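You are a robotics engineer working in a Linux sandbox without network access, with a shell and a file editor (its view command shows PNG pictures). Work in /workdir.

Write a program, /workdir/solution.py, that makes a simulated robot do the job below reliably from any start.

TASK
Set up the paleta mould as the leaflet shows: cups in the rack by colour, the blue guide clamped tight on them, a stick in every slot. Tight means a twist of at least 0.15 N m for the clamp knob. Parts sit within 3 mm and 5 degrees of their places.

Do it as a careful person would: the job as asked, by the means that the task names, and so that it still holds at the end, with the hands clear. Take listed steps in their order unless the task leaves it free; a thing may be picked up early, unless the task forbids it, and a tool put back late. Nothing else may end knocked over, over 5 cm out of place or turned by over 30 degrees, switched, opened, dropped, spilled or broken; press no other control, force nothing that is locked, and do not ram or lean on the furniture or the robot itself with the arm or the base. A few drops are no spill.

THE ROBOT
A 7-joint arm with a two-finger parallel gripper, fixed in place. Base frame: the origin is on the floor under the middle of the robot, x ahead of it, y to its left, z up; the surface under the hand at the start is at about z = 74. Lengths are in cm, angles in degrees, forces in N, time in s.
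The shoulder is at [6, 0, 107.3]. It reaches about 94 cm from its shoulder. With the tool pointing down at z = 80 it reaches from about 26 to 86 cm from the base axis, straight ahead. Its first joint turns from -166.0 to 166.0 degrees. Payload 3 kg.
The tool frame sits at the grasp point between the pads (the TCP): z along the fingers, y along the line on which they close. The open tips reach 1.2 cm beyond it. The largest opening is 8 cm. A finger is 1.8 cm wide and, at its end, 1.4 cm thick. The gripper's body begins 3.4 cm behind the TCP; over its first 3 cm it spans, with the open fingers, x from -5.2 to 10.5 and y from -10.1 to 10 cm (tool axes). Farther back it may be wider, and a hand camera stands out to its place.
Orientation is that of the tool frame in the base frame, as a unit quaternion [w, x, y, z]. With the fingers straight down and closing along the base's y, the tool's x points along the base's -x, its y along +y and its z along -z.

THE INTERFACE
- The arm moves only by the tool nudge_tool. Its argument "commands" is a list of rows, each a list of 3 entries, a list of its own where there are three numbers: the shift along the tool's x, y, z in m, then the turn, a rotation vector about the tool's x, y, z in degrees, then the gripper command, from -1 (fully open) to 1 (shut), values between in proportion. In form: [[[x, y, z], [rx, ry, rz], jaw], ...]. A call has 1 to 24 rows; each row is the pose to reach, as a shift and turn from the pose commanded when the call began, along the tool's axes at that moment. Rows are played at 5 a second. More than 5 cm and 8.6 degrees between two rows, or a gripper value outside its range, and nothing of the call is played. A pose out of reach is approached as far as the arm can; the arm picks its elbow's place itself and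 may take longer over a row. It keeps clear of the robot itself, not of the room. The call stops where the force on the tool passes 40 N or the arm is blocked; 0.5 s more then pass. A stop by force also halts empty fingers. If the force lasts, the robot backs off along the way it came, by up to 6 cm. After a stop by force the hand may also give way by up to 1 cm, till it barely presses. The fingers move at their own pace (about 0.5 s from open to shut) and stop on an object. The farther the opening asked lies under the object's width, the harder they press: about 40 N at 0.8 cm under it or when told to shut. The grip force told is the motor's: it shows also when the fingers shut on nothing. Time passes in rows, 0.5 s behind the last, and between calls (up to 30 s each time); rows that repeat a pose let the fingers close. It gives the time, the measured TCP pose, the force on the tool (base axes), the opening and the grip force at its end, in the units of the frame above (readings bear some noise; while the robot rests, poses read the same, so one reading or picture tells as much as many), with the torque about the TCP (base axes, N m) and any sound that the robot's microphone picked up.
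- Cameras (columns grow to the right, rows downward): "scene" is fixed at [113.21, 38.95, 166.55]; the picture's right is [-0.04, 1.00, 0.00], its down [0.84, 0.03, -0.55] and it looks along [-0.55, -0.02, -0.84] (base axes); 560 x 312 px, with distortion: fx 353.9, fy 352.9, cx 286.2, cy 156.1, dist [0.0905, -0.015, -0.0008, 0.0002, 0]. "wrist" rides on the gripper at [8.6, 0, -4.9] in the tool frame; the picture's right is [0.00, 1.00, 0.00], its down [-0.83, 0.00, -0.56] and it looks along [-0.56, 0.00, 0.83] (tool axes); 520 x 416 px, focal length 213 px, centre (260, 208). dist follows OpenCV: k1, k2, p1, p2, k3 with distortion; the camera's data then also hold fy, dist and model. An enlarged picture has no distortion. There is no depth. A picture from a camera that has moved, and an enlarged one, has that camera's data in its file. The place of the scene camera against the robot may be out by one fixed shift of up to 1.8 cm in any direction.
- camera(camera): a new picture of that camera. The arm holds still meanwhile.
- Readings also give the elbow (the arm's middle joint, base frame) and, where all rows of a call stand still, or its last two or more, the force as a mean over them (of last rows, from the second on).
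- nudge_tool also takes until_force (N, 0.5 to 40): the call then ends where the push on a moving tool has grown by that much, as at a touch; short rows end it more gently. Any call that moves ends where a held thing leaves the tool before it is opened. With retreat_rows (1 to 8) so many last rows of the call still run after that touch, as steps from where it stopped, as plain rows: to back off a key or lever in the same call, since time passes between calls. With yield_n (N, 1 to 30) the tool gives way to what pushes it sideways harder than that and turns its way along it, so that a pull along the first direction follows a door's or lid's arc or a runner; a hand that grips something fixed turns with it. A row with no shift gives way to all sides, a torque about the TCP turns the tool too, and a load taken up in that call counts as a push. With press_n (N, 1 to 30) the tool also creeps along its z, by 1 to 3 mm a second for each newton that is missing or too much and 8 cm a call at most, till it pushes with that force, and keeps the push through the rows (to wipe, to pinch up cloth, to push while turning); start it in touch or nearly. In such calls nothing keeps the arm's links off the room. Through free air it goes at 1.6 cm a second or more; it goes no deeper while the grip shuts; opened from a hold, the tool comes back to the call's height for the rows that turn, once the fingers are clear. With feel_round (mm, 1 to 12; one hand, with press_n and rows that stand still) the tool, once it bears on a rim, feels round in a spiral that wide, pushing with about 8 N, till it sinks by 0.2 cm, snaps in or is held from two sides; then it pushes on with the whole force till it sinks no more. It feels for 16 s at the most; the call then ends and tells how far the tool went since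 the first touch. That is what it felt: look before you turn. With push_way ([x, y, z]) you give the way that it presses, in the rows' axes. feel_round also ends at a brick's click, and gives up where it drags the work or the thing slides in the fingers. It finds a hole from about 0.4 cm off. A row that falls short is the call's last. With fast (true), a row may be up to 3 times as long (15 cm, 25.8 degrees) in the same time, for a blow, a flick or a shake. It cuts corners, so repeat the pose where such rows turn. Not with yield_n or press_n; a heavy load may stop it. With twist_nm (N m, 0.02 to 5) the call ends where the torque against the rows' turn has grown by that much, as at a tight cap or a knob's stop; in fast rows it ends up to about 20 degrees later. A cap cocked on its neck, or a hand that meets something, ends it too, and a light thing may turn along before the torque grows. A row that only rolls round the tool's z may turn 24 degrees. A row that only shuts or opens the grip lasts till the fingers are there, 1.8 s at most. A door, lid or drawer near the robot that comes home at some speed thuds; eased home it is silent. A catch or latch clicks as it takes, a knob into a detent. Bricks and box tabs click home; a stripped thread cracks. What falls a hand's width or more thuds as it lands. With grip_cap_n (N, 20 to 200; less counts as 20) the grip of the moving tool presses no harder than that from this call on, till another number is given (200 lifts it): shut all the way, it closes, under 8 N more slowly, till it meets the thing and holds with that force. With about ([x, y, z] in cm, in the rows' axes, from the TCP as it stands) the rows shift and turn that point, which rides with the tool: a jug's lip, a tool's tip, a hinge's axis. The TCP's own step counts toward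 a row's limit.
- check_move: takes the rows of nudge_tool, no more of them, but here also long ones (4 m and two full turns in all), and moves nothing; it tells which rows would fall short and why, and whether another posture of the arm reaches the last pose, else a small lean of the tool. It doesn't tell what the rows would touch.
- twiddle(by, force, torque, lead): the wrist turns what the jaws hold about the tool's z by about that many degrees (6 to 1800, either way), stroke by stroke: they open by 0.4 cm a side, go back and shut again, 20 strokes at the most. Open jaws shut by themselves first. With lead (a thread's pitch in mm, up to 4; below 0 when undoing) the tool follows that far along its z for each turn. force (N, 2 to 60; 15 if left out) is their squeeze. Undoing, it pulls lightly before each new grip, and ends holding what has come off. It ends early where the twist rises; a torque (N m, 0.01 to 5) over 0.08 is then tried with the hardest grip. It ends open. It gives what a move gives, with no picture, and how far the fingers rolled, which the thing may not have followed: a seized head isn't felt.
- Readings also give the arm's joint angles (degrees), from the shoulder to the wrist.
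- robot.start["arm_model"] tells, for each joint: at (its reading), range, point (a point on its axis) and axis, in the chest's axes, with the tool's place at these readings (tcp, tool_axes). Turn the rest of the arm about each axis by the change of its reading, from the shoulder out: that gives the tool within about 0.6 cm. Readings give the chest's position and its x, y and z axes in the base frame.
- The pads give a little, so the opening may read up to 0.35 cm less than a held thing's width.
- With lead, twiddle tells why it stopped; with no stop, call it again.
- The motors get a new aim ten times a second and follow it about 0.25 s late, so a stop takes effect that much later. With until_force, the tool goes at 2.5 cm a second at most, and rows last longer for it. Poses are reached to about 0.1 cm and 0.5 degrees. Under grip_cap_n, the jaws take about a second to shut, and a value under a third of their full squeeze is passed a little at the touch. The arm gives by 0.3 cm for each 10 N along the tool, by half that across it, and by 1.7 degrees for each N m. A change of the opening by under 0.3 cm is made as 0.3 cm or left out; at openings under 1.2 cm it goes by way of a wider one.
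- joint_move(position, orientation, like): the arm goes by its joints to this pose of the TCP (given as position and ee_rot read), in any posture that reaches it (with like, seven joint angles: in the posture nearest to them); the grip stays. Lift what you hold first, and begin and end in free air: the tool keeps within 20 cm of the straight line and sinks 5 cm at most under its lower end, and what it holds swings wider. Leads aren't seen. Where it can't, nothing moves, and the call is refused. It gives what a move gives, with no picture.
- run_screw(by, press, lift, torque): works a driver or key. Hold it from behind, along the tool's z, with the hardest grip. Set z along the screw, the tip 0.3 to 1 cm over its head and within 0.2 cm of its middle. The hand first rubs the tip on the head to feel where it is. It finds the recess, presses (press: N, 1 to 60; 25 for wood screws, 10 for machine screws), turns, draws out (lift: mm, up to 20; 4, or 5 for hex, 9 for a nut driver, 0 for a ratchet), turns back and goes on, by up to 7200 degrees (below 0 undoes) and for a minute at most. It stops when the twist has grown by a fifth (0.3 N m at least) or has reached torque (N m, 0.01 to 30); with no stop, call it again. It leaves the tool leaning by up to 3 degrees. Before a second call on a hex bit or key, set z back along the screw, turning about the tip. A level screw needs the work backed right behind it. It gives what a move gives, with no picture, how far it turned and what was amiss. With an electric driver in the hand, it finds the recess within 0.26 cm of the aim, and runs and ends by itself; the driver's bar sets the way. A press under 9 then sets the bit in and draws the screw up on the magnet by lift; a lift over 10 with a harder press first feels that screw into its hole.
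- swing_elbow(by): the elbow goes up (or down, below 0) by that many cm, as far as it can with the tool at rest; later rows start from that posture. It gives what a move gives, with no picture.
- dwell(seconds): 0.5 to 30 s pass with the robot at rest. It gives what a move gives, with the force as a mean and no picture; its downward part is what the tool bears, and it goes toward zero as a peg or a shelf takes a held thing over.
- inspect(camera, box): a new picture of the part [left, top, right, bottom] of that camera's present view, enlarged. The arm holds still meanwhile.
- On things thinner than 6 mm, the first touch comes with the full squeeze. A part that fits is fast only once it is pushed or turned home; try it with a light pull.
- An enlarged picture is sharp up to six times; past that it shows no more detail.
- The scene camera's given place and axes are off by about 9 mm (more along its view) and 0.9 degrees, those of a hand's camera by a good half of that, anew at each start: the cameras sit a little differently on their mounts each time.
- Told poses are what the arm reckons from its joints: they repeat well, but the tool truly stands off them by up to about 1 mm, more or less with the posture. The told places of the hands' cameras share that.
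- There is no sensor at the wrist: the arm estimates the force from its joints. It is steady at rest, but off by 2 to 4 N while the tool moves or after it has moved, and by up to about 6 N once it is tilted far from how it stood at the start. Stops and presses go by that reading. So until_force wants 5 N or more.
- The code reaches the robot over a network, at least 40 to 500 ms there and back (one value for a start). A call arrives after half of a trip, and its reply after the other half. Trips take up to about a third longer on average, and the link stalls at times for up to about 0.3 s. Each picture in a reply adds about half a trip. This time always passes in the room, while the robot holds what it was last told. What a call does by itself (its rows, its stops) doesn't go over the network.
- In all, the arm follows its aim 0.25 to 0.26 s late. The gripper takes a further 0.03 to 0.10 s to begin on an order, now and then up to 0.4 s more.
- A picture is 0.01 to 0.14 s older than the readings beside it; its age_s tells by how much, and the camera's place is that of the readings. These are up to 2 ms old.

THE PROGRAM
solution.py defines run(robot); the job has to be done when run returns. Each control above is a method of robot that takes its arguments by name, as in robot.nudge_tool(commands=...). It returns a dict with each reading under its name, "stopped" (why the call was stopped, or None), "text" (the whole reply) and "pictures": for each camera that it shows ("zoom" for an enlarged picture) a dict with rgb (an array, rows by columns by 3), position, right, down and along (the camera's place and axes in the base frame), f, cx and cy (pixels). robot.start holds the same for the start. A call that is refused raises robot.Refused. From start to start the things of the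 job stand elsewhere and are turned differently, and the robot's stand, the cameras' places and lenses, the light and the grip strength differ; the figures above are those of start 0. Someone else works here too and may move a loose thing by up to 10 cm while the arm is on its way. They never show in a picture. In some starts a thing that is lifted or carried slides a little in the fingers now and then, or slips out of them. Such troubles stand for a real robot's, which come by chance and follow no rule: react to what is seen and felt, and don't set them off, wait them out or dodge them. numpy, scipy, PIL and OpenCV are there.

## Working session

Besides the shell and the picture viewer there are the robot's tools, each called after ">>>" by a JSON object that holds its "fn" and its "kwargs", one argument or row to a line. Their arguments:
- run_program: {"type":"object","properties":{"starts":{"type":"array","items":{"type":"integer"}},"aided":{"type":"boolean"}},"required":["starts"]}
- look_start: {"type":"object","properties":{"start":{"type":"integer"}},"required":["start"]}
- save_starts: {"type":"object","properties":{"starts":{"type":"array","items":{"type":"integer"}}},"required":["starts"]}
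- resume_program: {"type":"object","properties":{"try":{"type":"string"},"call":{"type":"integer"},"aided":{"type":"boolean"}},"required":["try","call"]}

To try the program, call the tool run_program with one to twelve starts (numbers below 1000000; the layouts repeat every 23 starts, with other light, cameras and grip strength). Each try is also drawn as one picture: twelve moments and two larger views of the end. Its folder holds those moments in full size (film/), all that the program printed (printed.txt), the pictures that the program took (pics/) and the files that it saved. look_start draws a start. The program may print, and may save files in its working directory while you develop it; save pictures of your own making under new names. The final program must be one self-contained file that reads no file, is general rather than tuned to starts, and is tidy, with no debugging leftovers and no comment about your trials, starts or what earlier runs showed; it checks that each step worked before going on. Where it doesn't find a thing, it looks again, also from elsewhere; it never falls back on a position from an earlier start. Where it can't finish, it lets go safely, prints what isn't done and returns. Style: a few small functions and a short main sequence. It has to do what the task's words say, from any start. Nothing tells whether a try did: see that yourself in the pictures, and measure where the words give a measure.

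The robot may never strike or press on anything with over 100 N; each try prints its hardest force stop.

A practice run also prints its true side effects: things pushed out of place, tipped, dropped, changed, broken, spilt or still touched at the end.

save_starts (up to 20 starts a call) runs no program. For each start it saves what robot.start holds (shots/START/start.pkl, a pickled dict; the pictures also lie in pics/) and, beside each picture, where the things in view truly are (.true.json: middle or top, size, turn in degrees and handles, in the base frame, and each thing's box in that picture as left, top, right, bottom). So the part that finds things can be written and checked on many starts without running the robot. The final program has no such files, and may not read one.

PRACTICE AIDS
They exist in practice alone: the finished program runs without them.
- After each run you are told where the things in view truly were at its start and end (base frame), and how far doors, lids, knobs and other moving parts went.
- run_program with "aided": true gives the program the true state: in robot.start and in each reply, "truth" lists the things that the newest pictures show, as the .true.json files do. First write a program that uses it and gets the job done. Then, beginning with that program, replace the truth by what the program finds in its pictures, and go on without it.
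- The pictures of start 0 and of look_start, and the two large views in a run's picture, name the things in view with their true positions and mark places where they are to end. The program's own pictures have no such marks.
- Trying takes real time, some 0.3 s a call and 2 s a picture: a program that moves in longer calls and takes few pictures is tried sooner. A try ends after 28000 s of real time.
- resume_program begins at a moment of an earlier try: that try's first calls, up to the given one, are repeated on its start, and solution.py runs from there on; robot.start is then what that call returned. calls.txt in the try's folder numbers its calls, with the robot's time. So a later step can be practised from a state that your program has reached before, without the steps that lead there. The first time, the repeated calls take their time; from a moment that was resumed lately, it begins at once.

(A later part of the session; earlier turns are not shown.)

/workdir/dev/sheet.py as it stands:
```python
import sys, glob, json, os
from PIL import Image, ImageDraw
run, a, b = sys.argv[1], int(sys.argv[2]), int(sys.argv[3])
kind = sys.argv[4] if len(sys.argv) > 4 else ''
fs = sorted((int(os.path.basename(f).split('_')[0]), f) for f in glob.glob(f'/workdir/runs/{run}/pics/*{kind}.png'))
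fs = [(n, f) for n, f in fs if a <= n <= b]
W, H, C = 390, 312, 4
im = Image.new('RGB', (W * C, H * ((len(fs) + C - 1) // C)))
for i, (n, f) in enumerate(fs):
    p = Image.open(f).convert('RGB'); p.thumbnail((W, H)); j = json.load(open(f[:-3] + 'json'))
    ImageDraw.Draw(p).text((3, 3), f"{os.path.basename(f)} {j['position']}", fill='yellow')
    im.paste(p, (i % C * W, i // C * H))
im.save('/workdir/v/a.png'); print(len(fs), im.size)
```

>>> {"fn": "run_program", "kwargs": {
  "starts": [1033,1034,1035,1036,1039,1040,1041,1042,1043,1044,1045,1046]
}}

```text
start 1033: the program ran to its end; ended at 1543 s after 809 calls; force stops 0; side effects: none; picture: runs/070_start1033/film.png
truly, at the start (base frame, cm): red paleta cup middle [62.7, 25.0, 79.6], turned -150.0 degrees; paleta stick middle [31.7, 63.5, 80.9], turned 135.0 degrees; red paleta cup middle [84.5, 26.6, 79.6], turned -156.0 degrees; paleta stick middle [27.5, 59.3, 80.9], turned 135.0 degrees; yellow paleta cup middle [54.8, 22.8, 79.6], turned 91.0 degrees; paleta stick middle [28.8, 66.5, 80.9], turned 135.0 degrees; yellow paleta cup middle [68.7, 37.8, 79.6], turned -101.0 degrees; paleta stick middle [24.5, 62.3, 80.9], turned 135.0 degrees; green paleta cup middle [73.8, 31.2, 79.6], turned 137.0 degrees; paleta stick middle [25.8, 69.5, 80.9], turned 135.0 degrees; green paleta cup middle [66.5, 11.4, 79.6], turned 22.0 degrees; paleta stick middle [21.5, 65.2, 80.9], turned 135.0 degrees; purple paleta cup middle [60.8, 31.8, 79.6], turned 135.0 degrees; paleta stick middle [22.8, 72.4, 80.9], turned 135.0 degrees; purple paleta cup middle [74.5, 23.2, 79.6], turned 49.0 degrees; paleta stick middle [18.6, 68.2, 80.9], turned 135.0 degrees
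truly, at the end (base frame, cm): red paleta cup middle [52.8, 38.3, 80.1], turned -45.0 degrees; paleta stick middle [44.8, 39.0, 81.8], turned 134.0 degrees; red paleta cup middle [49.2, 34.6, 80.1], turned -45.0 degrees; paleta stick middle [36.0, 47.9, 81.8], turned 135.0 degrees; yellow paleta cup middle [48.5, 42.8, 80.1], turned 135.0 degrees; paleta stick middle [40.4, 43.4, 81.8], turned 135.0 degrees; yellow paleta cup middle [44.8, 39.1, 80.1], turned -45.0 degrees; paleta stick middle [39.7, 51.6, 81.8], turned 135.0 degrees; green paleta cup middle [44.1, 47.2, 80.1], turned 135.0 degrees; paleta stick middle [44.1, 47.1, 81.8], turned 135.0 degrees; green paleta cup middle [40.4, 43.5, 80.1], turned 135.0 degrees; paleta stick middle [52.8, 38.3, 81.8], turned 135.0 degrees; purple paleta cup middle [36.0, 47.8, 80.1], turned 135.0 degrees; paleta stick middle [48.4, 42.7, 81.8], turned 135.0 degrees; purple paleta cup middle [39.7, 51.5, 80.1], turned 135.0 degrees; paleta stick middle [49.1, 34.6, 81.8], turned 135.0 degrees
The mould is set up.

start 1034: the program ran to its end; ended at 1700 s after 943 calls; force stops 0; side effects: none; picture: runs/070_start1034/film.png
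truly, at the start (base frame, cm): red paleta cup middle [56.8, -38.4, 79.6], turned 91.0 degrees; paleta stick middle [62.3, 12.5, 80.9], turned 90.0 degrees; red paleta cup middle [72.3, -57.1, 76.4], turned -92.0 degrees; paleta stick middle [56.3, 12.5, 80.9], turned 90.0 degrees; yellow paleta cup middle [47.2, -33.2, 79.6], turned 106.0 degrees; paleta stick middle [62.3, 16.7, 80.9], turned 90.0 degrees; yellow paleta cup middle [70.7, -31.2, 79.6], turned -78.0 degrees; paleta stick middle [56.3, 16.7, 80.9], turned 90.0 degrees; green paleta cup middle [73.6, -39.9, 79.6], turned 162.0 degrees; paleta stick middle [62.3, 20.9, 80.9], turned 90.0 degrees; green paleta cup middle [49.8, -60.2, 75.1], turned 177.0 degrees; paleta stick middle [56.3, 20.9, 80.9], turned 90.0 degrees; purple paleta cup middle [62.6, -33.6, 79.6], turned 150.0 degrees; paleta stick middle [62.3, 25.1, 80.9], turned 90.0 degrees; purple paleta cup middle [64.1, -49.1, 79.6], turned 175.0 degrees; paleta stick middle [56.3, 25.1, 80.9], turned 90.0 degrees
truly, at the end (base frame, cm): red paleta cup middle [54.4, -20.3, 80.1], turned 90.0 degrees; paleta stick middle [59.7, -1.7, 81.8], turned 90.0 degrees; red paleta cup middle [59.6, -20.2, 80.1], turned 90.0 degrees; paleta stick middle [59.7, -7.8, 81.8], turned 90.0 degrees; yellow paleta cup middle [54.5, -14.2, 80.1], turned -90.0 degrees; paleta stick middle [59.7, -14.0, 81.8], turned 90.0 degrees; yellow paleta cup middle [59.7, -14.0, 80.1], turned 90.0 degrees; paleta stick middle [54.5, -14.0, 81.8], turned 90.0 degrees; green paleta cup middle [59.6, -7.8, 80.1], turned -90.0 degrees; paleta stick middle [54.5, -7.8, 81.8], turned 90.0 degrees; green paleta cup middle [54.4, -8.0, 80.1], turned 90.0 degrees; paleta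 stick middle [54.5, -1.7, 81.8], turned 90.0 degrees; purple paleta cup middle [59.6, -1.6, 80.1], turned -90.0 degrees; paleta stick middle [54.5, -20.3, 81.8], turned 90.0 degrees; purple paleta cup middle [54.4, -1.6, 80.1], turned -90.0 degrees; paleta stick middle [59.7, -20.2, 81.8], turned 90.0 degrees
The mould is set up.

start 1035: the program ran to its end; ended at 2028 s after 1185 calls; force stops 0; side effects: none; picture: runs/070_start1035/film.png
truly, at the start (base frame, cm): red paleta cup middle [65.9, 23.5, 79.6], turned -87.0 degrees; paleta stick middle [31.7, 63.5, 80.9], turned 135.0 degrees; red paleta cup middle [88.3, 18.8, 75.1], turned 40.0 degrees; paleta stick middle [27.5, 59.3, 80.9], turned 135.0 degrees; yellow paleta cup middle [54.5, 26.4, 79.6], turned -139.0 degrees; paleta stick middle [28.8, 66.5, 80.9], turned 135.0 degrees; yellow paleta cup middle [73.5, 44.7, 79.6], turned -25.0 degrees; paleta stick middle [24.5, 62.3, 80.9], turned 135.0 degrees; green paleta cup middle [76.4, 33.9, 79.6], turned 3.0 degrees; paleta stick middle [25.8, 69.5, 80.9], turned 135.0 degrees; green paleta cup middle [62.2, 15.5, 79.6], turned -15.0 degrees; paleta stick middle [21.5, 65.2, 80.9], turned 135.0 degrees; purple paleta cup middle [60.8, 31.8, 79.6], turned 135.0 degrees; paleta stick middle [22.8, 72.4, 80.9], turned 135.0 degrees; purple paleta cup middle [75.7, 22.0, 79.6], turned 150.0 degrees; paleta stick middle [18.6, 68.2, 80.9], turned 135.0 degrees
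truly, at the end (base frame, cm): paleta stick middle [31.7, 63.5, 80.9], turned 135.0 degrees; red paleta cup middle [53.0, 38.3, 80.1], turned -45.0 degrees; paleta stick middle [27.5, 59.3, 80.9], turned 135.0 degrees; yellow paleta cup middle [48.6, 42.8, 80.1], turned 135.0 degrees; paleta stick middle [28.8, 66.5, 80.9], turned 135.0 degrees; paleta stick middle [24.5, 62.2, 80.9], turned 135.0 degrees; paleta stick middle [25.8, 69.5, 80.9], turned 135.0 degrees; green paleta cup middle [44.2, 47.1, 80.1], turned 135.0 degrees; paleta stick middle [21.5, 65.2, 80.9], turned 135.0 degrees; purple paleta cup middle [39.8, 51.4, 80.1], turned 135.0 degrees; paleta stick middle [22.8, 72.4, 80.9], turned 135.0 degrees; paleta stick middle [18.6, 68.2, 80.9], turned 135.0 degrees; stick guide middle [44.6, 43.0, 86.1], turned 135.0 degrees; clamp knob middle [34.5, 53.1, 86.4], turned 135.0 degrees; leaflet middle [47.9, 6.0, 87.3], turned 139.0 degrees
Not done: guide clamped, sticks in the slots (a knob was not found).

start 1036: the program ran to its end; ended at 1523 s after 695 calls; force stops 0; side effects: none; picture: runs/070_start1036/film.png
truly, at the start (base frame, cm): red paleta cup middle [60.7, -22.5, 79.6], turned -31.0 degrees; paleta stick middle [62.3, 27.5, 80.9], turned 90.0 degrees; red paleta cup middle [73.0, -34.9, 79.6], turned -136.0 degrees; paleta stick middle [56.3, 27.5, 80.9], turned 90.0 degrees; yellow paleta cup middle [49.6, -17.8, 79.6], turned -135.0 degrees; paleta stick middle [62.3, 31.7, 80.9], turned 90.0 degrees; yellow paleta cup middle [67.9, -17.8, 79.6], turned 161.0 degrees; paleta stick middle [56.3, 31.7, 80.9], turned 90.0 degrees; green paleta cup middle [74.1, -22.7, 79.6], turned 99.0 degrees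; paleta stick middle [62.3, 35.9, 80.9], turned 90.0 degrees; green paleta cup middle [54.6, -29.5, 79.6], turned -178.0 degrees; paleta stick middle [56.3, 35.9, 80.9], turned 90.0 degrees; purple paleta cup middle [60.5, -15.5, 79.6], turned 90.0 degrees; paleta stick middle [62.3, 40.1, 80.9], turned 90.0 degrees; purple paleta cup middle [60.4, -32.4, 79.6], turned 90.0 degrees; paleta stick middle [56.3, 40.1, 80.9], turned 90.0 degrees
truly, at the end (base frame, cm): red paleta cup middle [59.6, -5.3, 80.1], turned 90.0 degrees; paleta stick middle [54.3, 7.0, 81.8], turned 90.0 degrees; red paleta cup middle [54.4, -5.3, 80.1], turned -90.0 degrees; paleta stick middle [59.6, 13.2, 81.8], turned 90.0 degrees; yellow paleta cup middle [54.4, 0.9, 80.1], turned -90.0 degrees; paleta stick middle [59.5, 7.0, 81.8], turned 90.0 degrees; yellow paleta cup middle [59.6, 0.9, 80.1], turned -90.0 degrees; paleta stick middle [59.6, -5.5, 81.8], turned 90.0 degrees; green paleta cup middle [59.6, 7.1, 80.1], turned 90.0 degrees; paleta stick middle [59.5, 0.8, 81.8], turned 90.0 degrees; green paleta cup middle [54.4, 7.1, 80.1], turned -90.0 degrees; paleta stick middle [54.3, 13.1, 81.8], turned 90.0 degrees; purple paleta cup middle [59.6, 13.2, 80.1], turned 90.0 degrees; paleta stick middle [54.4, 0.7, 81.8], turned 90.0 degrees; purple paleta cup middle [54.4, 13.3, 80.1], turned 90.0 degrees; paleta stick middle [54.3, -5.4, 81.8], turned 90.0 degrees
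The mould is set up.

start 1039: the program ran to its end; ended at 1521 s after 815 calls; force stops 0; side effects: none; picture: runs/070_start1039/film.png
truly, at the start (base frame, cm): red paleta cup middle [59.7, -43.6, 79.6], turned 114.0 degrees; paleta stick middle [62.3, 12.5, 80.9], turned 90.0 degrees; red paleta cup middle [75.2, -47.3, 79.6], turned -83.0 degrees; paleta stick middle [56.3, 12.5, 80.9], turned 90.0 degrees; yellow paleta cup middle [53.0, -30.5, 79.6], turned 90.0 degrees; paleta stick middle [62.3, 16.7, 80.9], turned 90.0 degrees; yellow paleta cup middle [77.7, -32.2, 79.6], turned -163.0 degrees; paleta stick middle [56.3, 16.7, 80.9], turned 90.0 degrees; green paleta cup middle [72.8, -39.0, 79.6], turned -113.0 degrees; paleta stick middle [62.3, 20.9, 80.9], turned 90.0 degrees; green paleta cup middle [54.2, -57.3, 75.1], turned 168.0 degrees; paleta stick middle [56.3, 20.9, 80.9], turned 90.0 degrees; purple paleta cup middle [60.5, -30.5, 79.6], turned 90.0 degrees; paleta stick middle [62.3, 25.1, 80.9], turned 90.0 degrees; purple paleta cup middle [66.0, -46.1, 79.6], turned 167.0 degrees; paleta stick middle [56.3, 25.1, 80.9], turned 90.0 degrees
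truly, at the end (base frame, cm): red paleta cup middle [54.2, -20.4, 80.1], turned -90.0 degrees; paleta stick middle [59.4, -20.3, 81.8], turned 90.0 degrees; red paleta cup middle [59.5, -20.3, 80.1], turned -90.0 degrees; paleta stick middle [54.2, -20.4, 81.8], turned 90.0 degrees; yellow paleta cup middle [54.3, -14.2, 80.1], turned 90.0 degrees; paleta stick middle [54.1, -1.7, 81.8], turned 90.0 degrees; yellow paleta cup middle [59.5, -14.1, 80.1], turned -90.0 degrees; paleta stick middle [59.4, -14.0, 81.8], turned 90.0 degrees; green paleta cup middle [59.4, -7.9, 80.1], turned -90.0 degrees; paleta stick middle [59.4, -7.9, 81.8], turned 90.0 degrees; green paleta cup middle [54.3, -7.9, 80.1], turned 90.0 degrees; paleta stick middle [54.1, -7.9, 81.8], turned 90.0 degrees; purple paleta cup middle [59.5, -1.6, 80.1], turned 90.0 degrees; paleta stick middle [59.3, -1.6, 81.8], turned 89.0 degrees; purple paleta cup middle [54.3, -1.8, 80.1], turned -90.0 degrees; paleta stick middle [54.1, -14.1, 81.8], turned 90.0 degrees
The mould is set up.

start 1040: the program ran to its end; ended at 1591 s after 791 calls; force stops 0; side effects: none; picture: runs/070_start1040/film.png
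truly, at the start (base frame, cm): red paleta cup middle [62.1, -18.4, 79.6], turned 153.0 degrees; paleta stick middle [62.3, 32.5, 80.9], turned 90.0 degrees; red paleta cup middle [72.4, -25.0, 79.6], turned 61.0 degrees; paleta stick middle [56.3, 32.5, 80.9], turned 90.0 degrees; yellow paleta cup middle [52.9, -13.5, 79.6], turned 175.0 degrees; paleta stick middle [62.3, 36.7, 80.9], turned 90.0 degrees; yellow paleta cup middle [76.8, -11.4, 79.6], turned -142.0 degrees; paleta stick middle [56.3, 36.7, 80.9], turned 90.0 degrees; green paleta cup middle [77.0, -18.0, 79.6], turned -4.0 degrees; paleta stick middle [62.3, 40.9, 80.9], turned 90.0 degrees; green paleta cup middle [50.7, -27.1, 79.6], turned -169.0 degrees; paleta stick middle [56.3, 40.9, 80.9], turned 90.0 degrees; purple paleta cup middle [60.5, -10.5, 79.6], turned 90.0 degrees; paleta stick middle [62.3, 45.1, 80.9], turned 90.0 degrees; purple paleta cup middle [59.0, -24.9, 79.6], turned -13.0 degrees; paleta stick middle [56.3, 45.1, 80.9], turned 90.0 degrees
truly, at the end (base frame, cm): red paleta cup middle [59.5, -0.2, 80.1], turned -90.0 degrees; paleta stick middle [54.2, 18.5, 81.8], turned 90.0 degrees; red paleta cup middle [54.2, -0.2, 80.1], turned 90.0 degrees; paleta stick middle [59.5, -0.2, 81.8], turned 90.0 degrees; yellow paleta cup middle [54.3, 6.0, 80.1], turned -90.0 degrees; paleta stick middle [54.2, 12.3, 81.8], turned 91.0 degrees; yellow paleta cup middle [59.5, 6.0, 80.1], turned -90.0 degrees; paleta stick middle [59.4, 18.4, 81.8], turned 90.0 degrees; green paleta cup middle [59.4, 12.2, 80.1], turned 90.0 degrees; paleta stick middle [59.4, 12.2, 81.8], turned 90.0 degrees; green paleta cup middle [54.3, 12.2, 80.1], turned -90.0 degrees; paleta stick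 middle [59.4, 6.0, 81.8], turned 90.0 degrees; purple paleta cup middle [59.4, 18.4, 80.1], turned 90.0 degrees; paleta stick middle [54.3, -0.1, 81.8], turned 90.0 degrees; purple paleta cup middle [54.2, 18.4, 80.1], turned 90.0 degrees; paleta stick middle [54.2, 6.1, 81.8], turned 90.0 degrees
The mould is set up.

start 1041: the program ran to its end; ended at 1640 s after 725 calls; force stops 0; side effects: none; picture: runs/070_start1041/film.png
truly, at the start (base frame, cm): red paleta cup middle [60.5, -23.5, 79.6], turned 90.0 degrees; paleta stick middle [62.3, 27.5, 80.9], turned 90.0 degrees; red paleta cup middle [73.4, -27.3, 79.6], turned 35.0 degrees; paleta stick middle [56.3, 27.5, 80.9], turned 90.0 degrees; yellow paleta cup middle [55.2, -15.5, 79.6], turned -4.0 degrees; paleta stick middle [62.3, 31.7, 80.9], turned 90.0 degrees; yellow paleta cup middle [69.8, -16.3, 79.6], turned -8.0 degrees; paleta stick middle [56.3, 31.7, 80.9], turned 90.0 degrees; green paleta cup middle [68.0, -23.5, 79.6], turned 90.0 degrees; paleta stick middle [62.3, 35.9, 80.9], turned 90.0 degrees; green paleta cup middle [48.6, -31.8, 79.6], turned -25.0 degrees; paleta stick middle [56.3, 35.9, 80.9], turned 90.0 degrees; purple paleta cup middle [60.5, -15.5, 79.6], turned 90.0 degrees; paleta stick middle [62.3, 40.1, 80.9], turned 90.0 degrees; purple paleta cup middle [64.9, -35.9, 79.6], turned -88.0 degrees; paleta stick middle [56.3, 40.1, 80.9], turned 90.0 degrees
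truly, at the end (base frame, cm): red paleta cup middle [59.6, -5.2, 80.1], turned 90.0 degrees; paleta stick middle [59.5, 1.0, 81.8], turned 91.0 degrees; red paleta cup middle [54.4, -5.2, 80.1], turned 91.0 degrees; paleta stick middle [54.4, -5.2, 81.8], turned 90.0 degrees; yellow paleta cup middle [54.4, 1.0, 80.1], turned 90.0 degrees; paleta stick middle [59.6, 7.2, 81.8], turned 91.0 degrees; yellow paleta cup middle [59.5, 1.0, 80.1], turned 90.0 degrees; paleta stick middle [54.4, 1.0, 81.8], turned 90.0 degrees; green paleta cup middle [59.6, 7.2, 80.1], turned 90.0 degrees; paleta stick middle [54.4, 7.2, 81.8], turned 90.0 degrees; green paleta cup middle [54.3, 7.1, 80.1], turned 90.0 degrees; paleta stick middle [59.5, 13.4, 81.8], turned 90.0 degrees; purple paleta cup middle [59.5, 13.4, 80.1], turned 90.0 degrees; paleta stick middle [54.3, 13.3, 81.8], turned 90.0 degrees; purple paleta cup middle [54.3, 13.3, 80.1], turned -90.0 degrees; paleta stick middle [59.6, -5.2, 81.8], turned 90.0 degrees
The mould is set up.

start 1042: the program ran to its end; ended at 1924 s after 944 calls; force stops 0; side effects: none; picture: runs/070_start1042/film.png
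truly, at the start (base frame, cm): red paleta cup middle [56.4, -32.9, 79.6], turned -167.0 degrees; paleta stick middle [62.3, 17.5, 80.9], turned 90.0 degrees; red paleta cup middle [77.2, -40.3, 79.6], turned -91.0 degrees; paleta stick middle [56.3, 17.5, 80.9], turned 90.0 degrees; yellow paleta cup middle [53.0, -25.5, 79.6], turned 90.0 degrees; paleta stick middle [62.3, 21.7, 80.9], turned 90.0 degrees; yellow paleta cup middle [75.6, -27.3, 79.6], turned 84.0 degrees; paleta stick middle [56.3, 21.7, 80.9], turned 90.0 degrees; green paleta cup middle [68.0, -33.5, 79.6], turned 90.0 degrees; paleta stick middle [62.3, 25.9, 80.9], turned 90.0 degrees; green paleta cup middle [53.0, -41.5, 79.6], turned 90.0 degrees; paleta stick middle [56.3, 25.9, 80.9], turned 90.0 degrees; purple paleta cup middle [63.8, -27.5, 79.6], turned -80.0 degrees; paleta stick middle [62.3, 30.1, 80.9], turned 90.0 degrees; purple paleta cup middle [62.7, -41.7, 79.6], turned 50.0 degrees; paleta stick middle [56.3, 30.1, 80.9], turned 90.0 degrees
truly, at the end (base frame, cm): red paleta cup middle [59.7, -15.2, 80.1], turned -90.0 degrees; paleta stick middle [59.7, -2.7, 81.8], turned 91.0 degrees; red paleta cup middle [54.4, -15.2, 80.1], turned -90.0 degrees; paleta stick middle [59.6, 3.5, 81.8], turned 91.0 degrees; yellow paleta cup middle [54.5, -9.1, 80.1], turned 90.0 degrees; paleta stick middle [59.7, -15.1, 81.8], turned 90.0 degrees; yellow paleta cup middle [59.6, -9.1, 80.1], turned 90.0 degrees; paleta stick middle [59.7, -8.9, 81.8], turned 90.0 degrees; green paleta cup middle [59.6, -2.8, 80.1], turned 90.0 degrees; paleta stick middle [54.4, -2.8, 81.8], turned 90.0 degrees; green paleta cup middle [54.4, -2.9, 80.1], turned 90.0 degrees; paleta stick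 middle [54.5, -8.9, 81.8], turned 90.0 degrees; purple paleta cup middle [54.4, 3.3, 80.1], turned 90.0 degrees; paleta stick middle [54.4, 3.5, 81.8], turned 90.0 degrees; purple paleta cup middle [59.6, 3.4, 80.1], turned 90.0 degrees; paleta stick middle [54.5, -15.2, 81.8], turned 90.0 degrees
The mould is set up.

start 1043: the program ran to its end; ended at 2275 s after 1271 calls; force stops 0; side effects: none; picture: runs/070_start1043/film.png
truly, at the start (base frame, cm): red paleta cup middle [68.1, 27.4, 79.6], turned 138.0 degrees; paleta stick middle [35.3, 67.1, 80.9], turned 135.0 degrees; red paleta cup middle [79.1, 33.1, 79.6], turned -165.0 degrees; paleta stick middle [31.0, 62.8, 80.9], turned 135.0 degrees; yellow paleta cup middle [62.6, 29.8, 79.6], turned -127.0 degrees; paleta stick middle [32.3, 70.0, 80.9], turned 135.0 degrees; yellow paleta cup middle [73.6, 43.0, 79.6], turned 84.0 degrees; paleta stick middle [28.0, 65.8, 80.9], turned 135.0 degrees; green paleta cup middle [80.9, 40.7, 79.6], turned -11.0 degrees; paleta stick middle [29.3, 73.0, 80.9], turned 135.0 degrees; green paleta cup middle [66.0, 19.8, 79.6], turned -178.0 degrees; paleta stick middle [25.1, 68.8, 80.9], turned 135.0 degrees; purple paleta cup middle [70.5, 33.4, 79.6], turned 74.0 degrees; paleta stick middle [26.4, 76.0, 80.9], turned 135.0 degrees; purple paleta cup middle [76.4, 20.8, 79.6], turned 79.0 degrees; paleta stick middle [22.1, 71.7, 80.9], turned 135.0 degrees
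truly, at the end (base frame, cm): red paleta cup middle [56.5, 41.9, 80.1], turned 135.0 degrees; paleta stick middle [56.6, 42.1, 81.8], turned 135.0 degrees; red paleta cup middle [52.8, 38.2, 80.1], turned -45.0 degrees; paleta stick middle [47.8, 50.8, 81.8], turned 135.0 degrees; yellow paleta cup middle [52.1, 46.3, 80.1], turned -46.0 degrees; paleta stick middle [48.5, 42.8, 81.8], turned 135.0 degrees; yellow paleta cup middle [48.4, 42.6, 80.1], turned 135.0 degrees; paleta stick middle [44.1, 47.1, 81.8], turned 135.0 degrees; green paleta cup middle [44.0, 47.1, 80.1], turned 135.0 degrees; paleta stick middle [43.4, 55.1, 81.8], turned 135.0 degrees; green paleta cup middle [47.8, 50.7, 80.1], turned -45.0 degrees; paleta stick middle [52.9, 38.4, 81.8], turned 135.0 degrees; purple paleta cup middle [43.3, 55.1, 80.1], turned 135.0 degrees; paleta stick middle [52.1, 46.5, 81.8], turned 135.0 degrees; purple paleta cup middle [39.6, 51.4, 80.1], turned 135.0 degrees; paleta stick middle [39.7, 51.5, 81.8], turned 135.0 degrees
The mould is set up.

start 1044: the program ran to its end; ended at 1773 s after 770 calls; force stops 0; side effects: none; picture: runs/070_start1044/film.png
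truly, at the start (base frame, cm): red paleta cup middle [66.9, 31.8, 79.6], turned -8.0 degrees; paleta stick middle [28.2, 67.1, 80.9], turned 135.0 degrees; red paleta cup middle [79.8, 34.6, 79.6], turned 73.0 degrees; paleta stick middle [23.9, 62.8, 80.9], turned 135.0 degrees; yellow paleta cup middle [46.8, 26.7, 79.6], turned 169.0 degrees; paleta stick middle [25.2, 70.0, 80.9], turned 135.0 degrees; yellow paleta cup middle [62.6, 40.6, 79.6], turned 135.0 degrees; paleta stick middle [21.0, 65.8, 80.9], turned 135.0 degrees; green paleta cup middle [70.1, 41.8, 79.6], turned 154.0 degrees; paleta stick middle [22.3, 73.0, 80.9], turned 135.0 degrees; green paleta cup middle [62.7, 14.1, 79.6], turned 27.0 degrees; paleta stick middle [18.0, 68.8, 80.9], turned 135.0 degrees; purple paleta cup middle [57.3, 35.3, 79.6], turned 135.0 degrees; paleta stick middle [19.3, 76.0, 80.9], turned 135.0 degrees; purple paleta cup middle [66.3, 21.5, 79.6], turned -67.0 degrees; paleta stick middle [15.0, 71.7, 80.9], turned 135.0 degrees
truly, at the end (base frame, cm): red paleta cup middle [45.5, 38.1, 80.1], turned -45.0 degrees; paleta stick middle [40.6, 50.8, 81.8], turned 134.0 degrees; red paleta cup middle [49.4, 41.8, 80.1], turned 135.0 degrees; paleta stick middle [45.6, 38.2, 81.8], turned 134.0 degrees; yellow paleta cup middle [41.2, 42.6, 80.1], turned -45.0 degrees; paleta stick middle [36.8, 47.1, 81.8], turned 135.0 degrees; yellow paleta cup middle [44.9, 46.2, 80.1], turned 135.0 degrees; paleta stick middle [41.2, 42.6, 81.8], turned 135.0 degrees; green paleta cup middle [36.9, 46.9, 80.1], turned 135.0 degrees; paleta stick middle [36.2, 55.1, 81.8], turned 135.0 degrees; green paleta cup middle [40.6, 50.6, 80.1], turned 134.0 degrees; paleta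 stick middle [44.9, 46.3, 81.8], turned 134.0 degrees; purple paleta cup middle [36.2, 55.1, 80.1], turned 135.0 degrees; paleta stick middle [49.3, 42.0, 81.8], turned 135.0 degrees; purple paleta cup middle [32.6, 51.4, 80.1], turned -45.0 degrees; paleta stick middle [32.6, 51.4, 81.8], turned 134.0 degrees
The mould is set up.

start 1045: the program ran to its end; ended at 1813 s after 1038 calls; force stops 0; side effects: none; picture: runs/070_start1045/film.png
truly, at the start (base frame, cm): red paleta cup middle [33.5, 60.5, 79.6], turned -180.0 degrees; paleta stick middle [-17.5, 62.3, 80.9], turned 180.0 degrees; red paleta cup middle [43.0, 76.4, 79.6], turned -179.0 degrees; paleta stick middle [-17.5, 56.3, 80.9], turned 180.0 degrees; yellow paleta cup middle [27.7, 55.0, 79.6], turned 98.0 degrees; paleta stick middle [-21.7, 62.3, 80.9], turned 180.0 degrees; yellow paleta cup middle [28.2, 67.9, 79.6], turned 77.0 degrees; paleta stick middle [-21.7, 56.3, 80.9], turned 180.0 degrees; green paleta cup middle [34.5, 78.2, 79.6], turned 177.0 degrees; paleta stick middle [-25.9, 62.3, 80.9], turned 180.0 degrees; green paleta cup middle [36.7, 50.5, 79.6], turned -121.0 degrees; paleta stick middle [-25.9, 56.3, 80.9], turned 180.0 degrees; purple paleta cup middle [25.5, 60.5, 79.6], turned -180.0 degrees; paleta stick middle [-30.1, 62.3, 80.9], turned 180.0 degrees; purple paleta cup middle [44.2, 58.7, 79.6], turned 97.0 degrees; paleta stick middle [-30.1, 56.3, 80.9], turned 180.0 degrees
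truly, at the end (base frame, cm): red paleta cup middle [15.4, 54.2, 80.1], turned -180.0 degrees; paleta stick middle [15.3, 59.5, 81.8], turned -180.0 degrees; red paleta cup middle [15.3, 59.5, 80.1], turned 0.0 degrees; paleta stick middle [9.2, 54.3, 81.8], turned -180.0 degrees; yellow paleta cup middle [9.2, 54.3, 80.1], turned -180.0 degrees; paleta stick middle [9.2, 59.5, 81.8], turned -180.0 degrees; yellow paleta cup middle [9.1, 59.6, 80.1], turned -180.0 degrees; paleta stick middle [3.0, 54.2, 81.8], turned -180.0 degrees; green paleta cup middle [2.9, 54.3, 80.1], turned 0.0 degrees; paleta stick middle [-3.3, 54.2, 81.8], turned 180.0 degrees; green paleta cup middle [2.9, 59.5, 80.1], turned 0.0 degrees; paleta stick middle [2.9, 59.4, 81.8], turned -179.0 degrees; purple paleta cup middle [-3.3, 59.5, 80.1], turned -180.0 degrees; paleta stick middle [-3.3, 59.4, 81.8], turned 180.0 degrees; purple paleta cup middle [-3.3, 54.4, 80.1], turned -180.0 degrees; paleta stick middle [15.3, 54.3, 81.8], turned -180.0 degrees
The mould is set up.

start 1046: the program ran to its end; ended at 1426 s after 722 calls; force stops 0; side effects: none; picture: runs/070_start1046/film.png
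truly, at the start (base frame, cm): red paleta cup middle [63.0, 21.3, 79.6], turned -101.0 degrees; paleta stick middle [31.7, 63.5, 80.9], turned 135.0 degrees; red paleta cup middle [80.5, 34.9, 79.6], turned 165.0 degrees; paleta stick middle [27.5, 59.3, 80.9], turned 135.0 degrees; yellow paleta cup middle [56.1, 25.5, 79.6], turned 139.0 degrees; paleta stick middle [28.7, 66.5, 80.9], turned 135.0 degrees; yellow paleta cup middle [72.2, 38.4, 79.6], turned 89.0 degrees; paleta stick middle [24.5, 62.3, 80.9], turned 135.0 degrees; green paleta cup middle [71.8, 31.5, 79.6], turned 135.0 degrees; paleta stick middle [25.8, 69.5, 80.9], turned 135.0 degrees; green paleta cup middle [66.8, 15.2, 79.6], turned 135.0 degrees; paleta stick middle [21.5, 65.2, 80.9], turned 135.0 degrees; purple paleta cup middle [60.8, 31.8, 79.6], turned 135.0 degrees; paleta stick middle [22.8, 72.4, 80.9], turned 135.0 degrees; purple paleta cup middle [72.1, 20.5, 79.6], turned 135.0 degrees; paleta stick middle [18.6, 68.2, 80.9], turned 135.0 degrees
truly, at the end (base frame, cm): red paleta cup middle [49.3, 34.8, 80.1], turned -45.0 degrees; paleta stick middle [39.8, 51.7, 81.8], turned 135.0 degrees; red paleta cup middle [53.0, 38.4, 80.1], turned 135.0 degrees; paleta stick middle [48.6, 42.9, 81.8], turned 135.0 degrees; yellow paleta cup middle [48.6, 42.9, 80.1], turned 135.0 degrees; paleta stick middle [40.5, 43.6, 81.8], turned 135.0 degrees; yellow paleta cup middle [44.9, 39.1, 80.1], turned 135.0 degrees; paleta stick middle [53.0, 38.5, 81.8], turned 135.0 degrees; green paleta cup middle [44.2, 47.2, 80.1], turned 135.0 degrees; paleta stick middle [44.8, 39.2, 81.8], turned 135.0 degrees; green paleta cup middle [40.6, 43.5, 80.1], turned 135.0 degrees;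 paleta stick middle [36.1, 47.9, 81.8], turned 135.0 degrees; purple paleta cup middle [39.8, 51.5, 80.1], turned 135.0 degrees; paleta stick middle [44.2, 47.3, 81.8], turned 135.0 degrees; purple paleta cup middle [36.2, 47.9, 80.1], turned 135.0 degrees; paleta stick middle [49.3, 34.8, 81.8], turned 135.0 degrees
The mould is set up.
```

View /workdir/v/a.png

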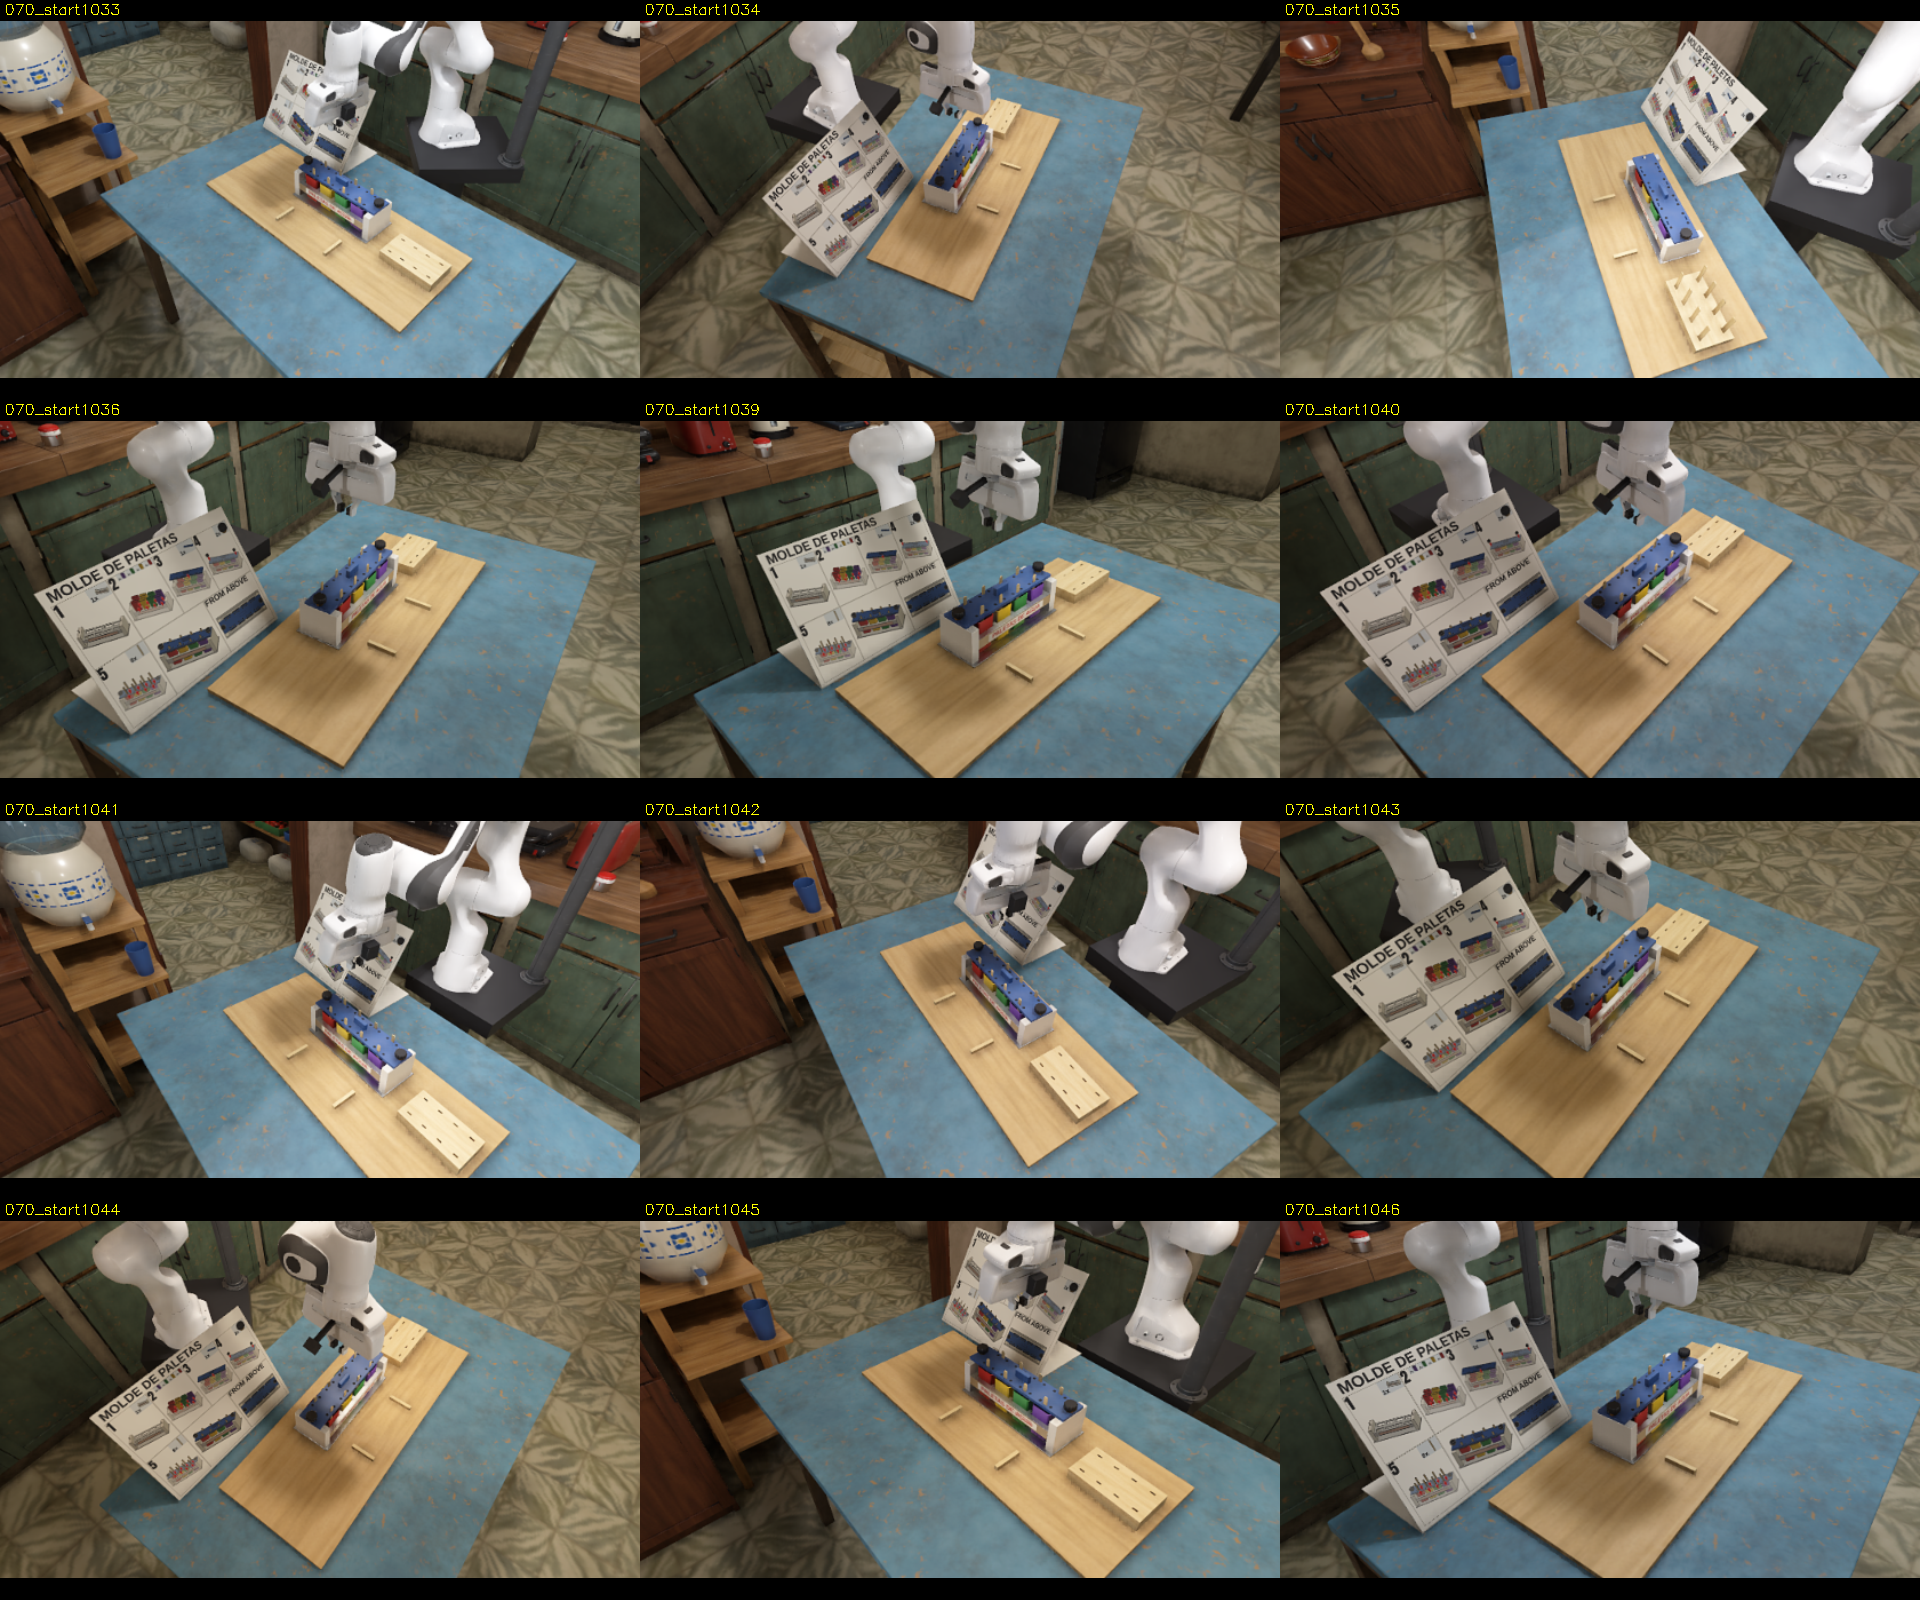

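View /workdir/runs/070_start1035/film.png

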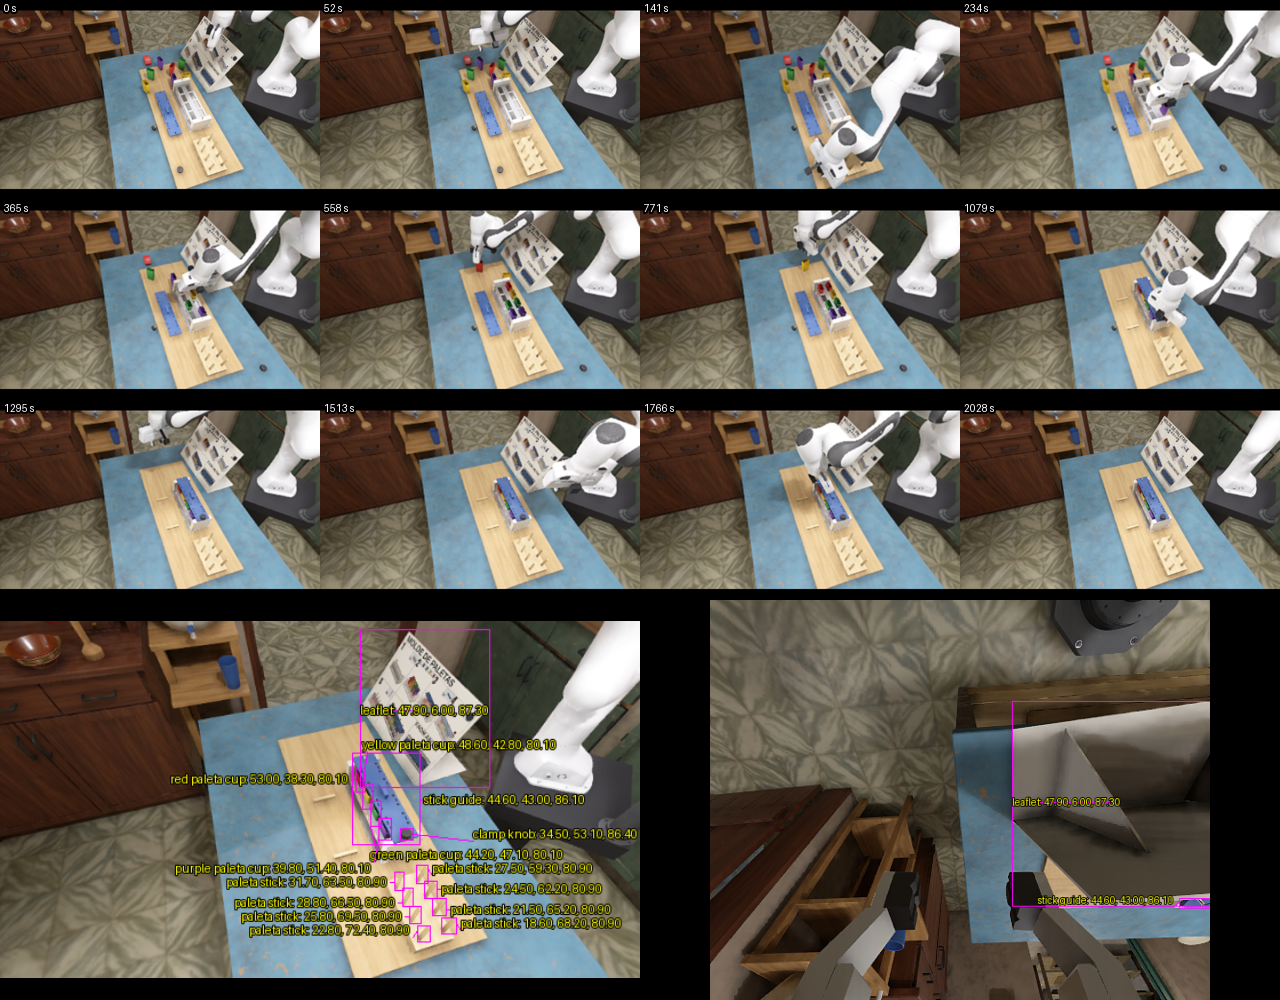

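```bash
cd /workdir && ls runs/070_start1035/pics | grep png | sed 's/.png//' | awk -F_ '$1>625 && $1<790' | sort -n | tr '\n' ' '; python3 dev/sheet.py 070_start1035 645 740 wrist
```

```text
629_wrist 630_zoom 635_wrist 636_zoom 641_wrist 642_zoom 643_wrist 644_zoom 650_wrist 651_zoom 655_wrist 656_zoom 677_wrist 678_zoom 683_wrist 684_zoom 687_wrist 688_zoom 691_wrist 692_zoom 696_wrist 697_zoom 702_wrist 703_zoom 708_wrist 709_zoom 714_wrist 715_zoom 717_wrist 718_zoom 720_wrist 721_zoom 725_wrist 726_zoom 730_wrist 731_zoom 736_wrist 737_zoom 742_wrist 743_zoom 744_wrist 745_zoom 751_wrist 752_zoom 756_wrist 757_zoom 759_wrist 760_zoom 763_wrist 764_zoom 768_wrist 771_wrist 774_wrist 777_wrist 780_wrist 782_wrist 785_wrist 786_scene 788_wrist 789_zoom 15 (1560, 1248)
```

View /workdir/v/a.png

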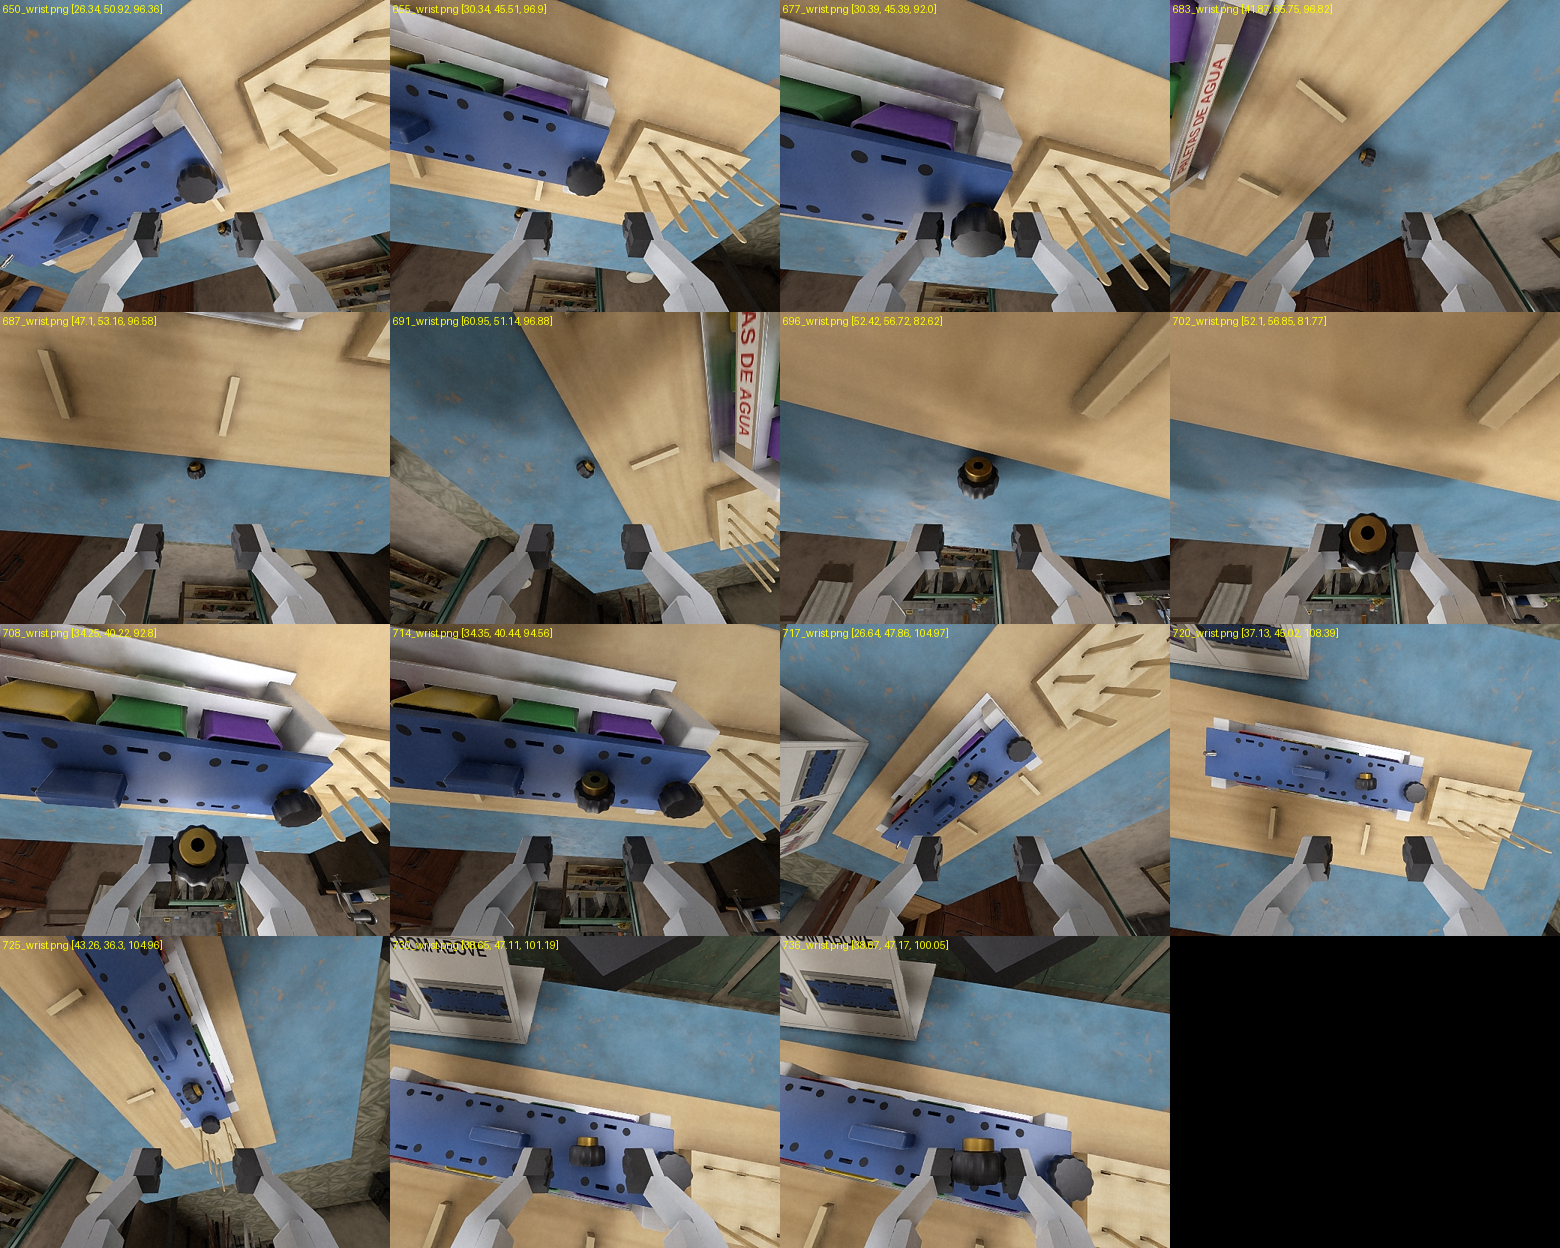

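```bash
cd /workdir && python3 dev/sheet.py 070_start1035 742 800 wrist; sed -n '680,712p' runs/070_start1035/calls.txt | tr '\n' ';'
```

```text
16 (1560, 1248)
680 1148.0 s camera;681 1148.1 s inspect;682 1149.3 s nudge_tool;683 1153.7 s nudge_tool;684 1155.1 s nudge_tool;685 1156.7 s nudge_tool;686 1156.8 s camera;687 1156.9 s inspect;688 1158.3 s nudge_tool;689 1163.1 s nudge_tool;690 1164.4 s joint_move;691 1165.4 s nudge_tool;692 1165.5 s camera;693 1165.6 s inspect;694 1166.0 s camera;695 1166.1 s inspect;696 1167.2 s nudge_tool;697 1169.3 s nudge_tool;698 1174.6 s nudge_tool;699 1176.0 s nudge_tool;700 1177.2 s nudge_tool;701 1177.3 s camera;702 1177.4 s inspect;703 1183.2 s nudge_tool;704 1184.4 s joint_move;705 1186.6 s nudge_tool;706 1186.7 s camera;707 1186.8 s inspect;708 1189.6 s nudge_tool;709 1189.7 s camera;710 1189.8 s inspect;711 1192.6 s nudge_tool;712 1193.6 s joint_move;
```

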